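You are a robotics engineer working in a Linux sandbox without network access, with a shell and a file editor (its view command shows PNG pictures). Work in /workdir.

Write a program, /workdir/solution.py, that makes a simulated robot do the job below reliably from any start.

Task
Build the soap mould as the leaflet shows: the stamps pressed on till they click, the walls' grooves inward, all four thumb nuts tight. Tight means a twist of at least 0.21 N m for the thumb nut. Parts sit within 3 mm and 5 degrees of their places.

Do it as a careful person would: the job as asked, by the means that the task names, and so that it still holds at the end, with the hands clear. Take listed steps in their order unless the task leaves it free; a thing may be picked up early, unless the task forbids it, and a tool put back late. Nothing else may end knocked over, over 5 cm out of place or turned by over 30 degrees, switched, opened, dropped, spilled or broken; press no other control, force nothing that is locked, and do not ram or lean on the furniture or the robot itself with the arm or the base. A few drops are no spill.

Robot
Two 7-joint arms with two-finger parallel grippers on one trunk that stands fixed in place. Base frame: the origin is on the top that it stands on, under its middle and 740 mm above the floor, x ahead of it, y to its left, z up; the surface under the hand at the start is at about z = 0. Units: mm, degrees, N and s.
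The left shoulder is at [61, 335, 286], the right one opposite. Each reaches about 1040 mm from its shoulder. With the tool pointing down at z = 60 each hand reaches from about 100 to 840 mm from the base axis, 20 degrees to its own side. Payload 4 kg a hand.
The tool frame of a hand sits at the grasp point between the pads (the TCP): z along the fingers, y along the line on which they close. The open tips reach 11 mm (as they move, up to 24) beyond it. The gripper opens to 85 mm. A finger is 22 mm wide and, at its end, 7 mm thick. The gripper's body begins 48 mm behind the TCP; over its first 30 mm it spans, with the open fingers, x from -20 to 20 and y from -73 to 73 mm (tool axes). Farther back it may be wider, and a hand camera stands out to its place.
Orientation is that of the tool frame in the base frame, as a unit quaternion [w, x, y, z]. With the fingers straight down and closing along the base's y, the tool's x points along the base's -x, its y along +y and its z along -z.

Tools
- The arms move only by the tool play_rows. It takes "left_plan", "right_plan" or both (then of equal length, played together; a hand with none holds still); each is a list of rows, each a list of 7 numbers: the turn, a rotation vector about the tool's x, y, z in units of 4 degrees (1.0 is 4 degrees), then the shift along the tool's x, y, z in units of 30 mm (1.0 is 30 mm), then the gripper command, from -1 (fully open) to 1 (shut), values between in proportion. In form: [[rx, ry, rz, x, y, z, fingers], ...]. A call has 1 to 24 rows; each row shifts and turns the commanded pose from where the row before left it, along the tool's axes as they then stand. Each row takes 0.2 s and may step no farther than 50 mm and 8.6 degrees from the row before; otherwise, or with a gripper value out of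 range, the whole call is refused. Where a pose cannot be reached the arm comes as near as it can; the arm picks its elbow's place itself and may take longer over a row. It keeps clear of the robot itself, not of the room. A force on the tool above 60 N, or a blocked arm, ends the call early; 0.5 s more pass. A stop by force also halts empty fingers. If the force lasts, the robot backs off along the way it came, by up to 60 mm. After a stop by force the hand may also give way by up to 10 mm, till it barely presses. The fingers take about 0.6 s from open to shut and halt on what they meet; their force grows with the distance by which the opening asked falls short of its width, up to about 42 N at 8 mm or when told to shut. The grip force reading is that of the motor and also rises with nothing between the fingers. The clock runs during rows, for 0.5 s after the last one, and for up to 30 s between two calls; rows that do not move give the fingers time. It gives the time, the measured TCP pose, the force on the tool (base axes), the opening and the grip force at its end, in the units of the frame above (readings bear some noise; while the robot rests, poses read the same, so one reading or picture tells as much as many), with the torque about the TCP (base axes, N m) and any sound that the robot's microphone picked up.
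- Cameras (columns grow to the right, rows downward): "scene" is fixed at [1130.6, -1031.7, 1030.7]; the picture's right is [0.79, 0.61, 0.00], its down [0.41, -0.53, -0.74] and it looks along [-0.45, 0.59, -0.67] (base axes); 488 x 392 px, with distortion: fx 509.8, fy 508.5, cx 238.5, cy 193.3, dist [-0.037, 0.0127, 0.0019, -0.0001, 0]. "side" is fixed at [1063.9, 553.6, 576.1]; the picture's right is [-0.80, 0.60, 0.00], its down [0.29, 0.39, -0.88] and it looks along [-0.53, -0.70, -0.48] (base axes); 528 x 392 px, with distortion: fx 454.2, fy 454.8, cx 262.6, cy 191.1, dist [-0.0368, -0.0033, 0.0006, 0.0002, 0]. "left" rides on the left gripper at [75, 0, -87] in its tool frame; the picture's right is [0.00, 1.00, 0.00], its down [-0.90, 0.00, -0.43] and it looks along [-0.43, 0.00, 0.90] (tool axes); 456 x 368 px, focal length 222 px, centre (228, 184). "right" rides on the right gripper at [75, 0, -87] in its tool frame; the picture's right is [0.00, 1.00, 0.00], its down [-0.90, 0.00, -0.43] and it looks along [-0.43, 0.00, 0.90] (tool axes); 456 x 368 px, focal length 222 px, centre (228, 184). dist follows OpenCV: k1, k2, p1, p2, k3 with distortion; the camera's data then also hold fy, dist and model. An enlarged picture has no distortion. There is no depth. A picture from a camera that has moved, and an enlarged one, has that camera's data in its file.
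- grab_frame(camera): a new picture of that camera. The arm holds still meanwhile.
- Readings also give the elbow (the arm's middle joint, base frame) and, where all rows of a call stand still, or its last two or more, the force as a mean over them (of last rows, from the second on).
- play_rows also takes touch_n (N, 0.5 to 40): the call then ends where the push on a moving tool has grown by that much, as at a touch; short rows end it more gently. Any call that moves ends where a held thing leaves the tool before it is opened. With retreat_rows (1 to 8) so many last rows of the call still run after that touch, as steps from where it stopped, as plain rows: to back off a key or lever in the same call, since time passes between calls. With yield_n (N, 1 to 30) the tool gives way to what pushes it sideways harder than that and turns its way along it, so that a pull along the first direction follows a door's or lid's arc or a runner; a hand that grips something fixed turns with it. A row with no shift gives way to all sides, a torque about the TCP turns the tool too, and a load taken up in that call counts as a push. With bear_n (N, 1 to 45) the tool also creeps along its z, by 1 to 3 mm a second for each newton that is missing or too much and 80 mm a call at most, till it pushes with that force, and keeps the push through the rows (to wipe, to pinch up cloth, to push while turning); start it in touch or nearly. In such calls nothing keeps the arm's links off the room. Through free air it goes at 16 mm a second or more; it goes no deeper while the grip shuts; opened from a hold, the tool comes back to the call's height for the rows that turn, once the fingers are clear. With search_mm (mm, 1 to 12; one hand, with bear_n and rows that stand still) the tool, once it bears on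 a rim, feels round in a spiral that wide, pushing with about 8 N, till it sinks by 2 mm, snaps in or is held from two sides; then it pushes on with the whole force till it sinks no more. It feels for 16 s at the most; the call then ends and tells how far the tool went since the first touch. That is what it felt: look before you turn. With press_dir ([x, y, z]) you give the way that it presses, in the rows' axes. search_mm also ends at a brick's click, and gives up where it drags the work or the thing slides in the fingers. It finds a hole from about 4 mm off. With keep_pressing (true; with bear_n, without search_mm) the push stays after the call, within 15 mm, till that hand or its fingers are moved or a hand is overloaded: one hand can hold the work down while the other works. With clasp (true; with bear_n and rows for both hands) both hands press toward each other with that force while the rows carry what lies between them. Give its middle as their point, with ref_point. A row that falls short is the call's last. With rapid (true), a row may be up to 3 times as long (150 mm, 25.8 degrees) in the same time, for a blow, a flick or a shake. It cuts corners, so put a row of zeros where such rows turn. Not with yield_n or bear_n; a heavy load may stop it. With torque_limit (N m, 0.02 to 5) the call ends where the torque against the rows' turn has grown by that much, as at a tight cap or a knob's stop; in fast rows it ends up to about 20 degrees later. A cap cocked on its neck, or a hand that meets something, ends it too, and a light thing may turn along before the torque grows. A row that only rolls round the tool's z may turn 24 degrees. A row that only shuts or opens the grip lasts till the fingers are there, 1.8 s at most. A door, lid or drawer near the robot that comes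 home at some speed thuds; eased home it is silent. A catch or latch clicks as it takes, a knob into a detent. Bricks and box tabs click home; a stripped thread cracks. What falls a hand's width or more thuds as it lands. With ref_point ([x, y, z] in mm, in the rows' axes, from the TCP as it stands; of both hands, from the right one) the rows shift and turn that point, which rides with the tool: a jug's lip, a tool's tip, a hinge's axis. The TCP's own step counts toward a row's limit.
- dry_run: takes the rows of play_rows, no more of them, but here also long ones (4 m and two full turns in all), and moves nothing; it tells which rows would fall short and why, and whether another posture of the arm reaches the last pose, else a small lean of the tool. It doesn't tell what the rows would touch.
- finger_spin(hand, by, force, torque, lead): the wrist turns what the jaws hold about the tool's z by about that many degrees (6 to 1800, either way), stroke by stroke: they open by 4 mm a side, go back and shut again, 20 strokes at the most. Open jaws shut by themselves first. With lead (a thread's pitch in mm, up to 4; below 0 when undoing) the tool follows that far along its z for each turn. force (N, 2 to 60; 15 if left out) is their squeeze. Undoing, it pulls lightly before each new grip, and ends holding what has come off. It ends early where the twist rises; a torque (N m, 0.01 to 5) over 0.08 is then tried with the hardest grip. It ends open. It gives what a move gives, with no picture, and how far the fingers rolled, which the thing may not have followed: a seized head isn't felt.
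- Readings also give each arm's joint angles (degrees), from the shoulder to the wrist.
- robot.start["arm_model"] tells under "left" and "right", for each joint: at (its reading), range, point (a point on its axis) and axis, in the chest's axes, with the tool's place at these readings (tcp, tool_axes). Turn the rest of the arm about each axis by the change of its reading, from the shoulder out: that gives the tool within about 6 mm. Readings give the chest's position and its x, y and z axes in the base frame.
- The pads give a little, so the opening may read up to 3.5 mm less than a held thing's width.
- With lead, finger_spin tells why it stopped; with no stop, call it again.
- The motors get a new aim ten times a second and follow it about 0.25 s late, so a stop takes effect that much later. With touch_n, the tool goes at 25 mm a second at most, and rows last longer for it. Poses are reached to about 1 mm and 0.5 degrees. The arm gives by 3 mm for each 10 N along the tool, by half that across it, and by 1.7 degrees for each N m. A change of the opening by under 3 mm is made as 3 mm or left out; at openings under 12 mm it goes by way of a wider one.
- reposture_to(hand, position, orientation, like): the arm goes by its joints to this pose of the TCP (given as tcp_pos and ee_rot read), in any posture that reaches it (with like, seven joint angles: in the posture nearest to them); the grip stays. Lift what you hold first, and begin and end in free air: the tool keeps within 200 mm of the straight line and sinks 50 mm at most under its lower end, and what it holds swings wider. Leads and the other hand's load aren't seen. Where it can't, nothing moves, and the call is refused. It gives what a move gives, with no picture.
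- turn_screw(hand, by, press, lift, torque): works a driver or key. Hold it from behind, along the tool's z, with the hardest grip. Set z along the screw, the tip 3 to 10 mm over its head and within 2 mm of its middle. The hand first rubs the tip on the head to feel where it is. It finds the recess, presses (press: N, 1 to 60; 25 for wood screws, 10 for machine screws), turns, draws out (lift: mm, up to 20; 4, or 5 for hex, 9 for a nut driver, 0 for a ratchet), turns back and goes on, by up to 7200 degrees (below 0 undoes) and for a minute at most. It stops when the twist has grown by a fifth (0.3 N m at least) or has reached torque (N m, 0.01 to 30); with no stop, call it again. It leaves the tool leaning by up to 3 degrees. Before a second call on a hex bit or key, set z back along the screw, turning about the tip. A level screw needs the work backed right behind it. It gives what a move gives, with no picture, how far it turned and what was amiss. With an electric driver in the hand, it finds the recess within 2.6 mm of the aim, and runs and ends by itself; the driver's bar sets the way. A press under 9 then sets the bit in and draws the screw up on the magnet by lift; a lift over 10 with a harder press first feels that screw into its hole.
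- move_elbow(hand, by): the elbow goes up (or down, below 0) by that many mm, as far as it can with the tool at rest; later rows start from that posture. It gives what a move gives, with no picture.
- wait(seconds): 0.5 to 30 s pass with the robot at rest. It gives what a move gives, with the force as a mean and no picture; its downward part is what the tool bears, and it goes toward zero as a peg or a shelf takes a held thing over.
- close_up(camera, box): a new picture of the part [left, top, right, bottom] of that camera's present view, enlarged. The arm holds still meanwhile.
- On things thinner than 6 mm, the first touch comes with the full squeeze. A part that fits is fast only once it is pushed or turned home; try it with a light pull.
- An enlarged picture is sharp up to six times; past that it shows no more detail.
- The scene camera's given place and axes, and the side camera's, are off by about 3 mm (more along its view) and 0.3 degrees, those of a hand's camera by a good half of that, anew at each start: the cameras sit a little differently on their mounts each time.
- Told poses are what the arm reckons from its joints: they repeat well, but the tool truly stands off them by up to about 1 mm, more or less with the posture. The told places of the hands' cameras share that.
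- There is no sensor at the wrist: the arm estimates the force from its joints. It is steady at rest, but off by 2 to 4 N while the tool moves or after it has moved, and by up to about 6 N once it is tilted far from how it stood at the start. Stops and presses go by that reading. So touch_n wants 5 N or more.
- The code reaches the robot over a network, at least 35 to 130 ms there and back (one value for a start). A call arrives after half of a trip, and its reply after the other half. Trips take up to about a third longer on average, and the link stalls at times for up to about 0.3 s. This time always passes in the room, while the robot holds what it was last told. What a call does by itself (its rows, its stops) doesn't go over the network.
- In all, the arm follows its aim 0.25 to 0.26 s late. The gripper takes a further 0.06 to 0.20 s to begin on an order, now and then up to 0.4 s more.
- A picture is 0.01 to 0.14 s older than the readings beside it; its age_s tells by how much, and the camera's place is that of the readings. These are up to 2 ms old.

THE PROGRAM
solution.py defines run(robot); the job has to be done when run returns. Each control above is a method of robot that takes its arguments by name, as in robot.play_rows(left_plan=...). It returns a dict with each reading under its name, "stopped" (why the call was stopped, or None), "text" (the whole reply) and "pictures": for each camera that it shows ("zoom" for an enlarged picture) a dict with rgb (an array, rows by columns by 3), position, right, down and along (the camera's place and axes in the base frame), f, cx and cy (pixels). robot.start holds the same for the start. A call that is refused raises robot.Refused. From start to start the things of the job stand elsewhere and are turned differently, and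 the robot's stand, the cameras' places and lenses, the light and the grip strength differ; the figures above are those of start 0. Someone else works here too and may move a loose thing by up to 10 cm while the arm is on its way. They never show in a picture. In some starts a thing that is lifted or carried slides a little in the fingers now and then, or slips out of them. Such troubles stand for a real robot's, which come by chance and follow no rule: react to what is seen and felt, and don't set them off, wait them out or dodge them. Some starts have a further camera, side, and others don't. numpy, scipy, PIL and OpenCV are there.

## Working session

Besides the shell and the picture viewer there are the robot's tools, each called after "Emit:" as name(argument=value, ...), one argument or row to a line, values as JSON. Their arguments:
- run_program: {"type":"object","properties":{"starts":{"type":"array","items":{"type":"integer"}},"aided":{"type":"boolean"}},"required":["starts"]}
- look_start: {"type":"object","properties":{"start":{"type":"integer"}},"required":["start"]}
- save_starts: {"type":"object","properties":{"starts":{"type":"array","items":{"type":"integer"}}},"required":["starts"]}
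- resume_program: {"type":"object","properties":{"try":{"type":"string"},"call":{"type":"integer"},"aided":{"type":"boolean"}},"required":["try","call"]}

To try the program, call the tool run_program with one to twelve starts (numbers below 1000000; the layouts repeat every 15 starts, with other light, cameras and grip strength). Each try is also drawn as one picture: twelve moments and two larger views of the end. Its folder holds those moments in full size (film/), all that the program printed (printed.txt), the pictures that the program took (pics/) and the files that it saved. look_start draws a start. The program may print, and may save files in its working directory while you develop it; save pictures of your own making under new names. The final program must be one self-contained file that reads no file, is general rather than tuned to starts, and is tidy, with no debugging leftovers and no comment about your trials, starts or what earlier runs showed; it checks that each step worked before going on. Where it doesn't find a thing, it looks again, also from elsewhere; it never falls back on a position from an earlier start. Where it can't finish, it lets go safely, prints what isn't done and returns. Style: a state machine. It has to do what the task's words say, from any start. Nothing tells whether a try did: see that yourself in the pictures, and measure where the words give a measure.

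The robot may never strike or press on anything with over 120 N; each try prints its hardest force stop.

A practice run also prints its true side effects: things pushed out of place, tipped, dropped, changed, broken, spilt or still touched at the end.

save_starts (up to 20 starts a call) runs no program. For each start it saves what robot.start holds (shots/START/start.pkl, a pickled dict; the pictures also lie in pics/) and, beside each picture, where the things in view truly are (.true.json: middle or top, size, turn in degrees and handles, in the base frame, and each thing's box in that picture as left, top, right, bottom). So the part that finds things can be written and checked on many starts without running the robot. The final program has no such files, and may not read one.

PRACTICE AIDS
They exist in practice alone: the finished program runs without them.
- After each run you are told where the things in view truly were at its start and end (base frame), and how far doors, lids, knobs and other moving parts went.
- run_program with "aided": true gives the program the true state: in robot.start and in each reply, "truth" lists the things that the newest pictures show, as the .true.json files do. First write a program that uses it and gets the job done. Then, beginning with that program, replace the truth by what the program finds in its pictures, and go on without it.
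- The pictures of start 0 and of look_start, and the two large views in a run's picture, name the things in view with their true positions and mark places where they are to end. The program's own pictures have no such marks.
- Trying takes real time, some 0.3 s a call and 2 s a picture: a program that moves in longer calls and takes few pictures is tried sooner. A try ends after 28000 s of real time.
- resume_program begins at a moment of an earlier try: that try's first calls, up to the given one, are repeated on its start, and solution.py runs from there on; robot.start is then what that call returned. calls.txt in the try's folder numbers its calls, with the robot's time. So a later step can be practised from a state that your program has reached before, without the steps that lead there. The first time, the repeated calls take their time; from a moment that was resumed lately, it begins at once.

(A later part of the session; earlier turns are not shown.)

```bash
cd /workdir && ls && wc -l src/*.py && cat dev/cfg.json
```

```text
__pycache__
build.sh
dev
mont.py
pics
runs
shots
solution.py
src
start0
v
   15 src/00_head.py
  111 src/10_geometry.py
  172 src/20_arm.py
  139 src/30_picture.py
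  185 src/40_shapes.py
   53 src/45_kinds.py
  121 src/50_fitting.py
   73 src/52_scene.py
  308 src/55_finding.py
   72 src/60_grasps.py
  165 src/70_worker.py
  158 src/80_planning.py
  416 src/90_job.py
 1988 total
{"max_setbacks":1}
```

```bash
cd /workdir && cat src/00_head.py src/10_geometry.py src/20_arm.py
```

```text
"""Builds the soap mould of the leaflet with two arms and their hand cameras.

Units are mm, degrees and N. A pose is a 4 x 4 matrix. The kit frame lies on the table under
the middle of the mould's base, x pointing away from the leaflet and y along the base.
"""
import dataclasses
import functools
import itertools
import math

import cv2
import numpy as np
from scipy import ndimage
from scipy.spatial.transform import Rotation


# ---------------------------------------------------------------- geometry

X, Y, Z = np.eye(3)
DOWN = np.diag([-1.0, 1.0, -1.0])


def unit(v):
    v = np.asarray(v, float)
    return v / np.maximum(np.linalg.norm(v, axis=-1, keepdims=True), 1e-9)


def turn(vector):
    """Rotation matrix of a rotation vector in degrees."""
    return Rotation.from_rotvec(vector, degrees=True).as_matrix()


def turn_of(rotation):
    return Rotation.from_matrix(rotation).as_rotvec(degrees=True)


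def angle_between(a, b):
    return math.degrees(math.acos(np.clip(unit(a) @ unit(b), -1, 1)))


def swing(a, b):
    """The least rotation vector that takes direction a to direction b."""
    axis = np.cross(a, b)
    if np.linalg.norm(axis) < 1e-6:
        axis = np.cross(a, X if abs(unit(a)[0]) < 0.9 else Y)
    return unit(axis) * angle_between(a, b)


def wrap(degrees):
    return (degrees + 180.0) % 360.0 - 180.0


def pose(position=(0, 0, 0), rotation=None):
    result = np.eye(4)
    result[:3, 3] = position
    if rotation is not None:
        result[:3, :3] = rotation
    return result


def spun(vector):
    return pose(rotation=turn(vector))


def inverse(frame):
    return pose(-frame[:3, :3].T @ frame[:3, 3], frame[:3, :3].T)


def apply(frame, points):
    return np.asarray(points, float) @ frame[:3, :3].T + frame[:3, 3]


def shifted(frame, by):
    return pose(frame[:3, 3] + by, frame[:3, :3])


def backed(frame, by):
    """The frame drawn back along its own z."""
    return frame @ pose(-Z * by)


def apply_each(frames, points):
    """The points as each of many frames places them."""
    frames = np.asarray(frames)
    return points @ frames[:, :3, :3].transpose(0, 2, 1) + frames[:, None, :3, 3]


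def nudged(frame, step):
    """The frame moved by step: a shift and a rotation vector, both in its own axes."""
    return frame @ pose(step[:3], turn(step[3:]))


def step_between(a, b):
    relative = inverse(a) @ b
    return np.r_[relative[:3, 3], turn_of(relative[:3, :3])]


def mean_pose(frames):
    mean = np.mean(frames, 0)
    return pose(mean[:3, 3], Rotation.from_matrix(mean[:3, :3]).as_matrix())


def cheapest(costs, surcharge):
    """The least cost plus surcharge and its index, None if all are endless. surcharge is slow, and not below 0."""
    least, best = math.inf, None
    for index in np.argsort(costs):
        if costs[index] >= least:
            break
        total = costs[index] + surcharge(index)
        if total < least:
            least, best = total, index
    return least, best


def heading(direction):
    return math.degrees(math.atan2(direction[1], direction[0]))


def tool_rotation(yaw, lean=(0, 0, 0)):
    return turn(lean) @ turn(Z * yaw) @ DOWN


def yaw_and_lean(rotation):
    lean = swing(-Z, rotation[:, 2])
    return heading(-(turn(lean).T @ rotation)[:, 0]), lean


# ---------------------------------------------------------------- arms

UPPER_ARM, FOREARM, WRIST_TO_TCP = 420.9, 314.5, 309.5
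SWIVELS = (20, 5, 35, -10, 50)
FULL_OPENING = 85.0


class Setback(Exception):
    """A step did not work; the state machine decides what comes next."""


def signed_angle(a, b, axis):
    return np.degrees(np.arctan2((np.cross(a, b) * axis).sum(-1), (a * b).sum(-1)))


class Arm:
    """Kinematics of one arm, taken as a ball shoulder, a hinge elbow and a ball wrist."""

    def __init__(self, name, start):
        self.side = 1.0 if name == "left" else -1.0
        points = np.array(start["arm_model"][name]["point"])
        self.shoulder = np.array(start["chest position"]) + [*points[0, :2], points[1, 2]]

    def _elbow_axes(self, wrist):
        reach = unit(wrist - self.shoulder)
        up = unit(Z - reach * reach[..., 2:])
        return reach, up, self.side * np.cross(up, reach)

    def swivel_of(self, tool, elbow):
        _, up, out = self._elbow_axes(tool[:3, 3] - WRIST_TO_TCP * tool[:3, 2])
        return math.degrees(math.atan2((elbow - self.shoulder) @ out, (elbow - self.shoulder) @ up))

    def solve(self, tools, swivel):
        """Joint angles, elbows, wrists and slack (degrees to the nearest limit, joint 7 apart)."""
        along = tools[..., :3, 2]
        wrist = tools[..., :3, 3] - WRIST_TO_TCP * along
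        span = np.linalg.norm(wrist - self.shoulder, axis=-1)
        reach, up, out = self._elbow_axes(wrist)
        cosine = np.clip((UPPER_ARM ** 2 + span ** 2 - FOREARM ** 2) / (2 * UPPER_ARM * span), -1, 0.99999)[..., None]
        angle = np.radians(np.asarray(swivel, float))[..., None]
        upper = cosine * reach + np.sqrt(1 - cosine ** 2) * (np.cos(angle) * up + np.sin(angle) * out)
        elbow = self.shoulder + UPPER_ARM * upper
        fore = unit(wrist - elbow)
        hinge2 = unit(np.cross(Z, upper))
        hinge4 = unit(np.cross(upper, fore))
        hinge6 = unit(np.cross(fore, along))
        joints = np.stack([
            -self.side * np.degrees(np.arctan2(upper[..., 1], upper[..., 0])),
            signed_angle(Z, upper, hinge2),
            self.side * signed_angle(hinge2, hinge4, upper),
            signed_angle(upper, fore, hinge4),
            self.side * signed_angle(hinge4, hinge6, fore),
            signed_angle(fore, along, hinge6),
            self.side * signed_angle(hinge6, -tools[..., :3, 1], along)], -1)
        slack = np.min([(UPPER_ARM + FOREARM - 6 - span) * 0.6, 144 - joints[..., 3], 117 - joints[..., 5],
                        joints[..., 5] - 10, 150 - np.abs(joints[..., 4])], axis=0)
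        return joints, elbow, wrist, slack

    def ease(self, tools):
        """How comfortably each pose is reached: degrees of slack, below 0 if out of reach."""
        best = []
        for swivel in SWIVELS:
            joints, _, _, slack = self.solve(tools, swivel)
            best.append(np.minimum(slack, (160 - np.abs(joints[..., 6])) * 0.7) - 0.25 * abs(swivel - SWIVELS[0]))
        return np.max(best, axis=0)

    def strain(self, tools):
        """A cost for each pose that grows near the arm's limits and is endless beyond them."""
        ease = self.ease(np.asarray(tools))
        return np.where(ease > 2, 1.5 * np.maximum(20 - ease, 0), math.inf)


def glide(start, goal, yaw_change=None, step=45.0, turn_step=8.0):
    """Poses along a straight way from start to goal, the turn split into yaw and lean."""
    yaw, lean = yaw_and_lean(start[:3, :3])
    goal_yaw, goal_lean = yaw_and_lean(goal[:3, :3])
    if yaw_change is None:
        yaw_change = wrap(goal_yaw - yaw)
    way = goal[:3, 3] - start[:3, 3]
    bend = np.linalg.norm(goal_lean - lean)
    angle = math.hypot(yaw_change, bend) + 0.5 * bend * math.radians(np.linalg.norm(lean + goal_lean) / 2)
    count = max(1, math.ceil(np.linalg.norm(way) / step), math.ceil(angle / turn_step))
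    return [pose(start[:3, 3] + t * way, tool_rotation(yaw + t * yaw_change, lean + t * (goal_lean - lean)))
            for t in np.arange(1, count + 1) / count]


class Link:
    """The robot, with its newest readings."""

    def __init__(self, robot):
        self.robot = robot
        self.readings = dict(robot.start)
        self.heard = ""

    def call(self, control, **arguments):
        try:
            reply = getattr(self.robot, control)(**arguments)
        except self.robot.Refused as refusal:
            raise Setback(f"{control} was refused: {refusal}") from refusal
        self.readings.update(reply)
        self.heard += "".join(line for line in reply["text"].splitlines() if line.startswith("heard"))
        return reply


class Hand:
    """One arm with its gripper and camera."""

    def __init__(self, link, name):
        self.link, self.name = link, name
        self.arm = Arm(name, link.readings)
        self.command = -1.0
        self.lens = Lens(link.robot.start["pictures"][name], self.tool)

    def read(self, what):
        return np.array(self.link.readings[f"{self.name}_{what}"], float)

    @property
    def tool(self):
        w, x, y, z = self.read("ee_rot")
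        return pose(self.read("tcp_pos"), Rotation.from_quat([x, y, z, w]).as_matrix())

    @property
    def opening(self):
        return float(self.read("opening"))

    @property
    def swivel(self):
        return self.arm.swivel_of(self.tool, self.read("elbow"))

    def play(self, poses, rest=0, **options):
        """Goes through the poses, counted from where the tool stands, and gives the last reply."""
        rows, before = [], self.tool
        for after in poses:
            step = step_between(before, after)
            rows.append([*(step[3:] / 4).tolist(), *(step[:3] / 30).tolist(), self.command])
            before = after
        rows += [[0.0] * 6 + [self.command]] * rest
        for first in range(0, len(rows), 24):
            reply = self.link.call("play_rows", **{f"{self.name}_plan": rows[first:first + 24]}, **options)
            if reply["stopped"]:
                break
        return reply

    def yaw_change(self, start, goal):
        """The turn about the upright from start to goal, the way round for which the wrist has room."""
        change = wrap(yaw_and_lean(goal[:3, :3])[0] - yaw_and_lean(start[:3, :3])[0])
        way = np.array([self.tool, start, *glide(start, goal, change)])
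        rolls = np.unwrap(self.arm.solve(way, np.linspace(self.swivel, SWIVELS[0], len(way)))[0][:, 6], period=360)
        end = self.read("joint angles")[6] + rolls[-1] - rolls[0]
        return change + (abs(end) > 185) * self.arm.side * math.copysign(360, end)

    def miss(self, goal):
        step = step_between(self.tool, goal)
        return np.linalg.norm(step[:3]), np.linalg.norm(step[3:])

    def open_to(self, width):
        self.command = float(np.interp(width, [0, 7.6, 20.9, 42.8, 51.2, 69.0, FULL_OPENING],
                                       [1, 0.8, 0.5, 0, -0.2, -0.6, -1]))
        self.play([], rest=1)

    def picture(self, box):
        reply = self.link.call("close_up", camera=self.name, box=[float(v) for v in box])
        return Picture(reply["pictures"]["zoom"], self.lens, self.tool, self.opening)

    def picture_of(self, points):
        """A picture enlarged on the points."""
        pixels = self.lens.pixels(apply(inverse(self.tool), points))
        middle = (pixels.min(0) + pixels.max(0)).clip(0, 2 * self.lens.size) / 2
        half = np.maximum(np.abs(pixels.clip(0, self.lens.size) - middle).max(0) + 10, self.lens.size / 12)
        return self.picture([*(middle - half).clip(0, self.lens.size * 5 / 6), *(middle + half).clip(self.lens.size / 6, self.lens.size)])
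```

```bash
cd /workdir && cat src/30_picture.py src/40_shapes.py src/45_kinds.py
```

```text
# ---------------------------------------------------------------- pictures

CLEAR_EDGE = 0.03
DIRECTIONS = 16


def direction_index(ways):
    return np.round(np.arctan2(ways[..., 1], ways[..., 0]) / np.pi * DIRECTIONS).astype(int) % DIRECTIONS


def camera_pose(data):
    axes = np.array([data["right"], data["down"], data["along"]], float).T
    return pose(data["position"], Rotation.from_matrix(axes).as_matrix())


def lookup(image, pixels):
    """Values of an image at pixel positions of any shape, zero outside."""
    flat = np.asarray(pixels, np.float32).reshape(-1, 2)
    grid = np.zeros((-(-max(len(flat), 1) // 1024) * 1024, 2), np.float32)
    grid[:len(flat)] = flat
    values = cv2.remap(image, grid.reshape(-1, 1024, 2), None, cv2.INTER_LINEAR)
    return values.reshape(len(grid), -1)[:len(flat)].reshape(pixels.shape[:-1] + image.shape[2:])


class Lens:
    """A hand camera: its told place on the tool, its true place seen from there, and its colour cast."""

    def __init__(self, data, tool):
        self.mount, self.fix = inverse(tool) @ camera_pose(data), np.eye(4)
        self.focal, self.centre = data["f"], np.array([data["cx"], data["cy"]])
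        self.size = np.array(np.shape(data["rgb"])[1::-1], float)
        self.grey = np.array([0.04, 0.08], np.float32)

    def pixels(self, points):
        """Where points, given in the tool's frame, lie in the whole view."""
        local = apply(inverse(self.mount @ self.fix), points)
        return self.centre + self.focal * local[..., :2] / np.maximum(local[..., 2:], 10)


class Picture:
    """A picture without distortion, with the camera and the hand as they stood."""

    def __init__(self, data, lens, reading, opening):
        self.data, self.rgb = data, np.asarray(data["rgb"])
        self.focal = float(data["f"])
        self.centre = np.array([data["cx"], data["cy"]], float) - 0.5
        self.size = np.array(self.rgb.shape[1::-1], float)
        self.told, self.lens, self.reading, self.opening = camera_pose(data), lens, reading, opening
        smooth = cv2.GaussianBlur(self.rgb.astype(np.float32), (0, 0), 0.9)
        level = cv2.GaussianBlur(smooth.mean(2), (0, 0), 4)[..., None] + 40
        self.slope_u = cv2.Scharr(smooth, cv2.CV_32F, 1, 0, scale=1 / 32) / level
        self.slope_v = cv2.Scharr(smooth, cv2.CV_32F, 0, 1, scale=1 / 32) / level

    def coarse(self, point, scale):
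        """A smaller copy that has so many pixels to a mm at the point."""
        factor = min(scale * np.linalg.norm(point - self.eye) / self.focal, 1.0)
        data = {key: self.data[key] * factor for key in ("f", "cx", "cy")}
        data["rgb"] = cv2.resize(self.rgb, None, fx=factor, fy=factor, interpolation=cv2.INTER_AREA)
        return Picture(self.data | data, self.lens, self.reading, self.opening)

    @property
    def camera(self):
        return self.told @ self.lens.fix

    @property
    def tool(self):
        """The tool's pose, which the camera's data give more finely than the arm's reading."""
        return self.told @ inverse(self.lens.mount)

    @property
    def eye(self):
        return self.camera[:3, 3]

    def project(self, points):
        """Pixels and depths of points."""
        local = apply(inverse(self.camera), points)
        depth = np.maximum(local[..., 2], 1.0)
        return self.centre + self.focal * local[..., :2] / depth[..., None], depth

    def holds(self, pixels, margin=2):
        inside = (pixels >= margin) & (pixels <= self.size - 1 - margin)
        return inside[..., 0] & inside[..., 1]

    def misses(self, points, others=()):
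        """Whether each point lies outside the picture, or behind the hand or one of the placed shapes."""
        missed = ~self.holds(self.project(points)[0], 4)
        for shape, place, grow in [(gripper_shape(round(self.opening)), self.tool, 1.0), *((*o, -0.5) for o in others)]:
            back = inverse(place)
            missed[~missed] = shape.hides(apply(back, points[~missed]), apply(back, self.eye), grow)
        return missed

    def rays(self, pixels):
        flat = (np.asarray(pixels, float) - self.centre) / self.focal
        return unit(np.concatenate([flat, np.ones_like(flat[..., :1])], -1) @ self.camera[:3, :3].T)

    def edge_strength(self, pixels, normals):
        """Relative change of colour across the normals, less the change along the edge."""
        du, dv = lookup(self.slope_u, pixels), lookup(self.slope_v, pixels)
        across = du * normals[..., :1] + dv * normals[..., 1:]
        along = dv * normals[..., :1] - du * normals[..., 1:]
        return np.sqrt((across ** 2).sum(-1)), np.sqrt((along ** 2).sum(-1))

    def edge_maps(self):
        """For each of several edge directions, how clearly each pixel lies on such an edge (0 to 255)."""
        uu, uv, vv = ((a * b).sum(2) for a, b in itertools.combinations_with_replacement((self.slope_u, self.slope_v), 2))
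        maps = []
        for angle in np.arange(DIRECTIONS) * np.pi / DIRECTIONS:
            c, s = math.cos(angle), math.sin(angle)
            along = np.maximum(uu * c * c + 2 * uv * c * s + vv * s * s, 0)
            strength = np.maximum(np.sqrt(np.maximum(uu + vv - along, 0)) - np.sqrt(along) - 0.004, 0)
            maps.append((255 * strength / (strength + CLEAR_EDGE)).astype(np.uint8))
        return np.array(maps)

    def marks(self, pixels, ways):
        """How clearly (0 to 1) each pixel lies on an edge that runs the given way."""
        inside = self.holds(pixels)
        column, row = np.moveaxis((pixels * inside[..., None] + 0.5).astype(np.int32), -1, 0)
        return self.edge_maps[direction_index(ways), row, column] * inside / np.float32(255)

    def line_marks(self, starts, ends, count):
        """For lines in space: the summed edge marks of so many points on each, and how many are in view."""
        a, b = (self.project(points)[0].astype(np.float32)[..., None, :] for points in (starts, ends))
        pixels = a + (b - a) * ((np.arange(count, dtype=np.float32) + 0.5) / count)[:, None]
        return self.marks(pixels, b - a).sum(-1), self.holds(pixels).sum(-1)

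    def chroma(self):
        """The logarithms of red over green and of green over blue."""
        logs = np.log(cv2.GaussianBlur(self.rgb.astype(np.float32), (0, 0), 0.7) + 4)
        return logs[..., :2] - logs[..., 1:]

    def tint(self, colour, pixels):
        """How well (0 to 1) the pixels match a colour, given as a range of chroma and a tolerance."""
        low, high, tolerance = colour
        chroma = lookup(self.chroma, pixels) - self.lens.grey
        off = np.maximum(np.maximum(low - chroma, chroma - high), 0)
        return np.exp(-0.5 * (off ** 2).sum(-1) / tolerance ** 2) * self.holds(pixels)

# ---------------------------------------------------------------- shapes

class Shape:
    """Boxes (low, high) and upright drums (x, y, radius, foot, top), with the edges to look for."""

    def __init__(self, boxes=(), drums=(), lines=(), rings=(), spacing=3.0):
        self.boxes = np.array(boxes, float).reshape(-1, 2, 3)
        self.drums = np.array(drums, float).reshape(-1, 5)
        self.spacing = spacing
        points, tangents = [np.zeros((0, 3))], [np.zeros((0, 3))]
        for a, b in np.array(lines, float).reshape(-1, 2, 3):
            count = max(2, round(np.linalg.norm(b - a) / spacing))
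            points.append(a + (b - a) * ((np.arange(count) + 0.5) / count)[:, None])
            tangents.append(np.tile(unit(b - a), (count, 1)))
        for x, y, z, radius in rings:
            angles = np.linspace(0, 2 * np.pi, max(14, round(2 * np.pi * radius / spacing)), endpoint=False)
            outward = np.stack([np.cos(angles), np.sin(angles), 0 * angles], 1)
            points.append([x, y, z] + radius * outward)
            tangents.append(np.cross(Z, outward))
        self.points, self.tangents = np.concatenate(points), np.concatenate(tangents)
        corners = [*self.boxes.reshape(-1, 3)]
        for x, y, radius, foot, top in self.drums:
            corners += [(x - radius, y - radius, foot), (x + radius, y + radius, top)]
        self.low, self.high = np.min(corners, 0), np.max(corners, 0)

    def edges(self, eye):
        """Points on the edges that an eye (in the shape's frame) sees, and their directions."""
        points, tangents = [self.points], [self.tangents]
        for x, y, radius, foot, top in self.drums:
            toward = eye[:2] - (x, y)
            if np.linalg.norm(toward) < 0.2 * abs(eye[2] - top) + radius:
                continue
            count = max(2, round((top - foot) / self.spacing))
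            heights = foot + (top - foot) * (np.arange(count) + 0.5) / count
            for side in (-1, 1):
                angle = math.atan2(toward[1], toward[0]) + side * math.acos(radius / np.linalg.norm(toward))
                points.append([x + radius * math.cos(angle), y + radius * math.sin(angle), 0] + heights[:, None] * Z)
                tangents.append(np.tile(Z, (count, 1)))
        points, tangents = np.concatenate(points), np.concatenate(tangents)
        seen = ~self.hides(points, eye, -0.15)
        return points[seen], tangents[seen]

    def hides(self, points, eye, grow=0.0):
        """Whether the shape, grown a little, lies between each point and the eye."""
        way = eye - points
        way = np.where(np.abs(way) < 1e-6, 1e-6, way)[:, None]
        start = points[:, None]
        hidden = np.zeros(len(points), bool)
        if len(self.boxes):
            a, b = (self.boxes[:, 0] - grow - start) / way, (self.boxes[:, 1] + grow - start) / way
            enter, leave = np.minimum(a, b).max(-1), np.maximum(a, b).min(-1)
            hidden |= ((leave > np.maximum(enter, 0)) & (enter < 1)).any(1)
        if len(self.drums):
            offset = start[..., :2] - self.drums[:, :2]
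            speed = (way[..., :2] ** 2).sum(-1)
            nearest = -(offset * way[..., :2]).sum(-1) / speed
            half = nearest ** 2 - ((offset ** 2).sum(-1) - (self.drums[:, 2] + grow) ** 2) / speed
            root = np.sqrt(np.maximum(half, 0))
            a = (self.drums[:, 3] - grow - start[..., 2]) / way[..., 2]
            b = (self.drums[:, 4] + grow - start[..., 2]) / way[..., 2]
            enter, leave = np.maximum(nearest - root, np.minimum(a, b)), np.minimum(nearest + root, np.maximum(a, b))
            hidden |= ((half > 0) & (leave > np.maximum(enter, 0)) & (enter < 1)).any(1)
        return hidden

    def distance(self, points):
        """Distance of each point from the shape, below 0 inside."""
        points = points[..., None, :]
        gaps = [np.maximum(self.boxes[:, 0] - points, points - self.boxes[:, 1])]
        radial = np.linalg.norm(points[..., :2] - self.drums[:, :2], axis=-1) - self.drums[:, 2]
        axial = np.maximum(self.drums[:, 3] - points[..., 2], points[..., 2] - self.drums[:, 4])
        gaps.append(np.stack([radial, axial, np.full_like(axial, -1e3)], -1))
        gaps = np.concatenate(gaps, -2)
        return (np.linalg.norm(np.maximum(gaps, 0), axis=-1) + np.minimum(gaps.max(-1), 0)).min(-1)

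    @functools.cache
    def skin(self, spacing):
        """Points spread over the faces of all boxes and drums."""
        points = []
        for low, high in self.boxes:
            ticks = [np.linspace(a, b, max(2, math.ceil((b - a) / spacing) + 1)) for a, b in zip(low, high)]
            grid = np.stack(np.meshgrid(*ticks), -1).reshape(-1, 3)
            points.append(grid[((grid == low) | (grid == high)).any(1)])
        for x, y, radius, foot, top in self.drums:
            levels = np.linspace(foot, top, max(2, math.ceil((top - foot) / spacing) + 1))
            circles = [(radius, z) for z in levels]
            circles += [(r, z) for r in np.arange(radius - spacing, 0, -spacing) for z in (foot, top)]
            for r, z in circles:
                angles = np.linspace(0, 2 * np.pi, max(6, round(2 * np.pi * r / spacing)), endpoint=False)
                points.append(np.stack([x + r * np.cos(angles), y + r * np.sin(angles), z + 0 * angles], 1))
        return np.concatenate(points)


def box_lines(low, high):
    corners = list(itertools.product(*zip(low, high)))
    return [(a, b) for a, b in itertools.combinations(corners, 2) if sum(p != q for p, q in zip(a, b)) == 1]


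def wall_shape(half_length, half_thickness, depth, grooves, holes=()):
    """A wall with grooves (middle, width) down its +y face; they flare at the top."""
    back, face, floor, top = -half_thickness, half_thickness, half_thickness - depth, 22.5
    body = ((-half_length, back, -top), (half_length, floor, top))
    boxes = [body]
    lines = [line for line in box_lines(*body) if line[0][1] == back]
    cuts = [-half_length] + [m + s * w / 2 for m, w in grooves for s in (-1, 1)] + [half_length]
    for left, right in zip(cuts[::2], cuts[1::2]):
        boxes.append(((left, floor - 1, -top), (right, face, top - 0.1)))
        flared = [x if abs(x) == half_length else x + s * GROOVE_FLARE for x, s in ((left, 1), (right, -1))]
        for z, ends in ((-top, (left, right)), (top, flared)):
            lines.append(((ends[0], face, z), (ends[1], face, z)))
            lines += [((x, floor + 0.6, z), (x, face - 0.6, z)) for x in ends]
        lines += [((x, face, -top), (x, face, top - GROOVE_FLARE)) for x in (left, right)]
    for middle, width in grooves:
        lines += [((middle - width / 2, floor, z), (middle + width / 2, floor, z)) for z in (-top, top)]
    rings = [(x, (back + floor) / 2, z, 3.6) for x in holes for z in (-top, top)]
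    return Shape(boxes, lines=lines, rings=rings)


def divider_shape(half_length, notches, side):
    """A divider with notches in its upper (side 1) or lower (side -1) half."""
    cuts = [-half_length] + [m + s * SLOT / 2 for m in notches for s in (-1, 1)] + [half_length]
    spine = ((-half_length, -2, min(0, -21 * side)), (half_length, 2, max(0, -21 * side)))
    boxes, lines = [spine], [line for line in box_lines(*spine) if line[0][2] or line[1][2]]
    for left, right in zip(cuts[::2], cuts[1::2]):
        tooth = ((left, -2, min(-side, 21 * side)), (right, 2, max(-side, 21 * side)))
        boxes.append(tooth)
        lines += [line for line in box_lines(*tooth) if max(abs(line[0][2]), abs(line[1][2])) > 1]
    return Shape(boxes, lines=lines)


def tip_reach(opening):
    """How far the finger tips reach beyond the TCP."""
    return -29.4 + 0.935 * math.sqrt(57.15 ** 2 - (opening / 2 - 5.1) ** 2)


@functools.cache
def gripper_shape(opening, with_camera=False):
    half, tip = opening / 2, tip_reach(opening)
    boxes = [((-20, -45, -100), (20, 45, -48))]
    if with_camera:
        boxes += [((35, -14, -125), (99, 14, -82)), ((35, -47, -177), (82, 47, -130)), ((-56, -25, -123), (-31, 25, -82))]
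    for side in (-1, 1):
        for x, inner, outer, back, front in ((11, half, half + 7, tip - 37.5, tip),
                                             (8, half + 6, half + 13.5, tip - 42, tip - 6.5),
                                             (8, half + 6, half + 20, tip - 42, tip - 22),
                                             (15, half - 1, half + 35, tip - 60, tip - 39),
                                             (19, min(half, 8), 64 + opening / 8, -97, tip - 58)):
            ys = sorted((side * inner, side * outer))
            boxes.append(((-x, ys[0], back), (x, ys[1], front)))
    return Shape(boxes, [(0, 0, 38, -160, -98), (0, 0, 46, -330, -160)])


def pad_shape(opening):
    """The edges of the finger pads that the hand's own camera sees."""
    half, tip = opening / 2 + 0.13, tip_reach(opening) - 0.1
    lines = []
    for side in (-1, 1):
        lines += [((11, side * (half + y), tip - 35), (11, side * (half + y), tip - 7)) for y in (0, 1.57, 6.64)]
        lines += [((-5, side * half, tip), (5, side * half, tip)),
                  ((-11, side * half, tip - 25), (-11, side * half, tip - 8)),
                  ((11, side * (half + 2), tip - 37.5), (11, side * (half + 6), tip - 37.5))]
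    return Shape([((-1, -1, -50), (1, 1, -49))], lines=lines, spacing=1.5)


GROOVE_FLARE, SLOT = 1.5, 5.3
MAT_TOP, BASE_TOP, PEG_TOP, ROD_TOP = 14.0, 32.0, 37.3, 105.0
WALL_TOP, BAR_TOP = BASE_TOP + 45, BASE_TOP + 57
MAT_LOW, MAT_HIGH = (-112.5, -389.5, 0.0), (216.0, 390.0, MAT_TOP)
PEGS = [(x, y) for x in (-39.0, 39.0) for y in (-56.0, 0.0, 56.0)]
RODS = [(x, y) for x in (-89.0, 89.0) for y in (-108.0, 108.0)]
PLATE = ((-104.8, -129.9, MAT_TOP), (104.8, 129.9, BASE_TOP - 1))
BAR_BOX = ((-102, -18, -6), (102, 18, 6))

BASE = Shape([PLATE], [(x, y, 3, BASE_TOP, ROD_TOP - 1) for x, y in RODS],
             [line for line in box_lines(*PLATE) if min(line[0][2], line[1][2]) > MAT_TOP],
             [(x, y, PEG_TOP, 2.75) for x, y in PEGS] + [(x, y, ROD_TOP, 2) for x, y in RODS], spacing=5)
MAT = Shape([(MAT_LOW, MAT_HIGH)], lines=[line for line in box_lines(MAT_LOW, MAT_HIGH) if line[0][2]], spacing=10)
LONG_WALL = wall_shape(122, 10.5, 5, [(-88, 13.4), (-28, SLOT), (28, SLOT), (88, 13.4)], (-108, 108))
SHORT_WALL = wall_shape(79.5, 6, 4, [(0, SLOT)])
LONG_DIVIDER = divider_shape(85, (-28, 28), 1)
CROSS_DIVIDER = divider_shape(79.5, (0,), -1)
BAR = Shape([BAR_BOX], lines=box_lines(*BAR_BOX), rings=[(x, 0, z, 3.8) for x in (-89, 89) for z in (-6, 6)])
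STAMP = Shape(drums=[(0, 0, 15, -6, 5.2)], rings=[(0, 0, -6, 15), (0, 0, 5.2, 15), (0, 0, -6, 6)], spacing=2)
NUT = Shape(drums=[(0, 0, 14, -4.5, 4.5), (0, 0, 8, -9.5, -4)], spacing=1.5,
            rings=[(0, 0, 4.5, 14), (0, 0, -4.5, 14), (0, 0, 4.5, 3.3), (0, 0, -9.5, 8), (0, 0, -9.5, 4.65)])

# ---------------------------------------------------------------- the kit, as the leaflet shows it

HALF_TURNS = (np.eye(4), spun(Y * 180), spun(Z * 180), spun(X * 180))
ANY_TURN = tuple(spun(Z * yaw) for yaw in range(0, 360, 15))
YELLOW = ((0.08, 0.75), (0.5, 3.0), 0.07)


@dataclasses.dataclass(frozen=True, eq=False)
class Kind:
    """A sort of part.

    seats: where such parts belong, in the kit frame. entry: how far above its seat a part first meets
    the rest. halt: how far above its seat it stops before it is pressed or screwed home.
    twins: the turns that leave it the same. colour: as Picture.tint takes it.
    """

    name: str
    shape: Shape
    colour: tuple
    seats: list
    entry: float
    twins: tuple = HALF_TURNS[:1]
    halt: float = 0.0

    @property
    def is_round(self):
        return not len(self.shape.boxes)


def seat(x, y, z, yaw=0.0):
    return pose((x, y, z), turn(Z * yaw))


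def stamp_kind(name, colour, pegs):
    return Kind(f"{name} stamp", STAMP, colour, [seat(x, y, BASE_TOP + 6) for x, y in pegs], 5.5, ANY_TURN, 1.5)


STAMPS = [stamp_kind("honey", YELLOW, [(-39, -56), (39, 56)]),
          stamp_kind("mint", ((-0.9, 0.4), (-0.4, 0.9), 0.08), [(-39, 0), (39, 0)]),
          stamp_kind("lavender", ((0.2, -0.8), (0.55, -0.35), 0.08), [(-39, 56), (39, -56)])]
SLABS = [Kind("long wall", LONG_WALL, ((0.3, 0.22), (0.42, 0.36), 0.04),
              [seat(86.5, 0, BASE_TOP + 22.5, 90), seat(-86.5, 0, BASE_TOP + 22.5, -90)], ROD_TOP - BASE_TOP),
         Kind("short wall", SHORT_WALL, ((0.2, 0.37), (0.36, 0.55), 0.04),
              [seat(0, 88, BASE_TOP + 22.5, 180), seat(0, -88, BASE_TOP + 22.5)], 45.0),
         Kind("long divider", LONG_DIVIDER, ((-0.06, -0.05), (0.12, 0.2), 0.04),
              [seat(0, 0, BASE_TOP + 21, 90)], 45.0, HALF_TURNS[::2]),
         Kind("cross divider", CROSS_DIVIDER, ((-0.65, -0.04), (-0.3, 0.07), 0.05),
              [seat(0, 28, BASE_TOP + 21), seat(0, -28, BASE_TOP + 21)], 45.0, HALF_TURNS[::2]),
         Kind("clamp bar", BAR, ((-0.27, 0.15), (-0.12, 0.32), 0.04),
              [seat(0, 108, WALL_TOP + 6), seat(0, -108, WALL_TOP + 6)], ROD_TOP - WALL_TOP, HALF_TURNS)]
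NUTS = Kind("thumb nut", NUT, YELLOW, [seat(x, y, BAR_TOP + 9.5) for x, y in RODS], ROD_TOP - BAR_TOP, ANY_TURN, 6.0)
STEPS = [STAMPS, *([kind] for kind in SLABS), [NUTS]]
```

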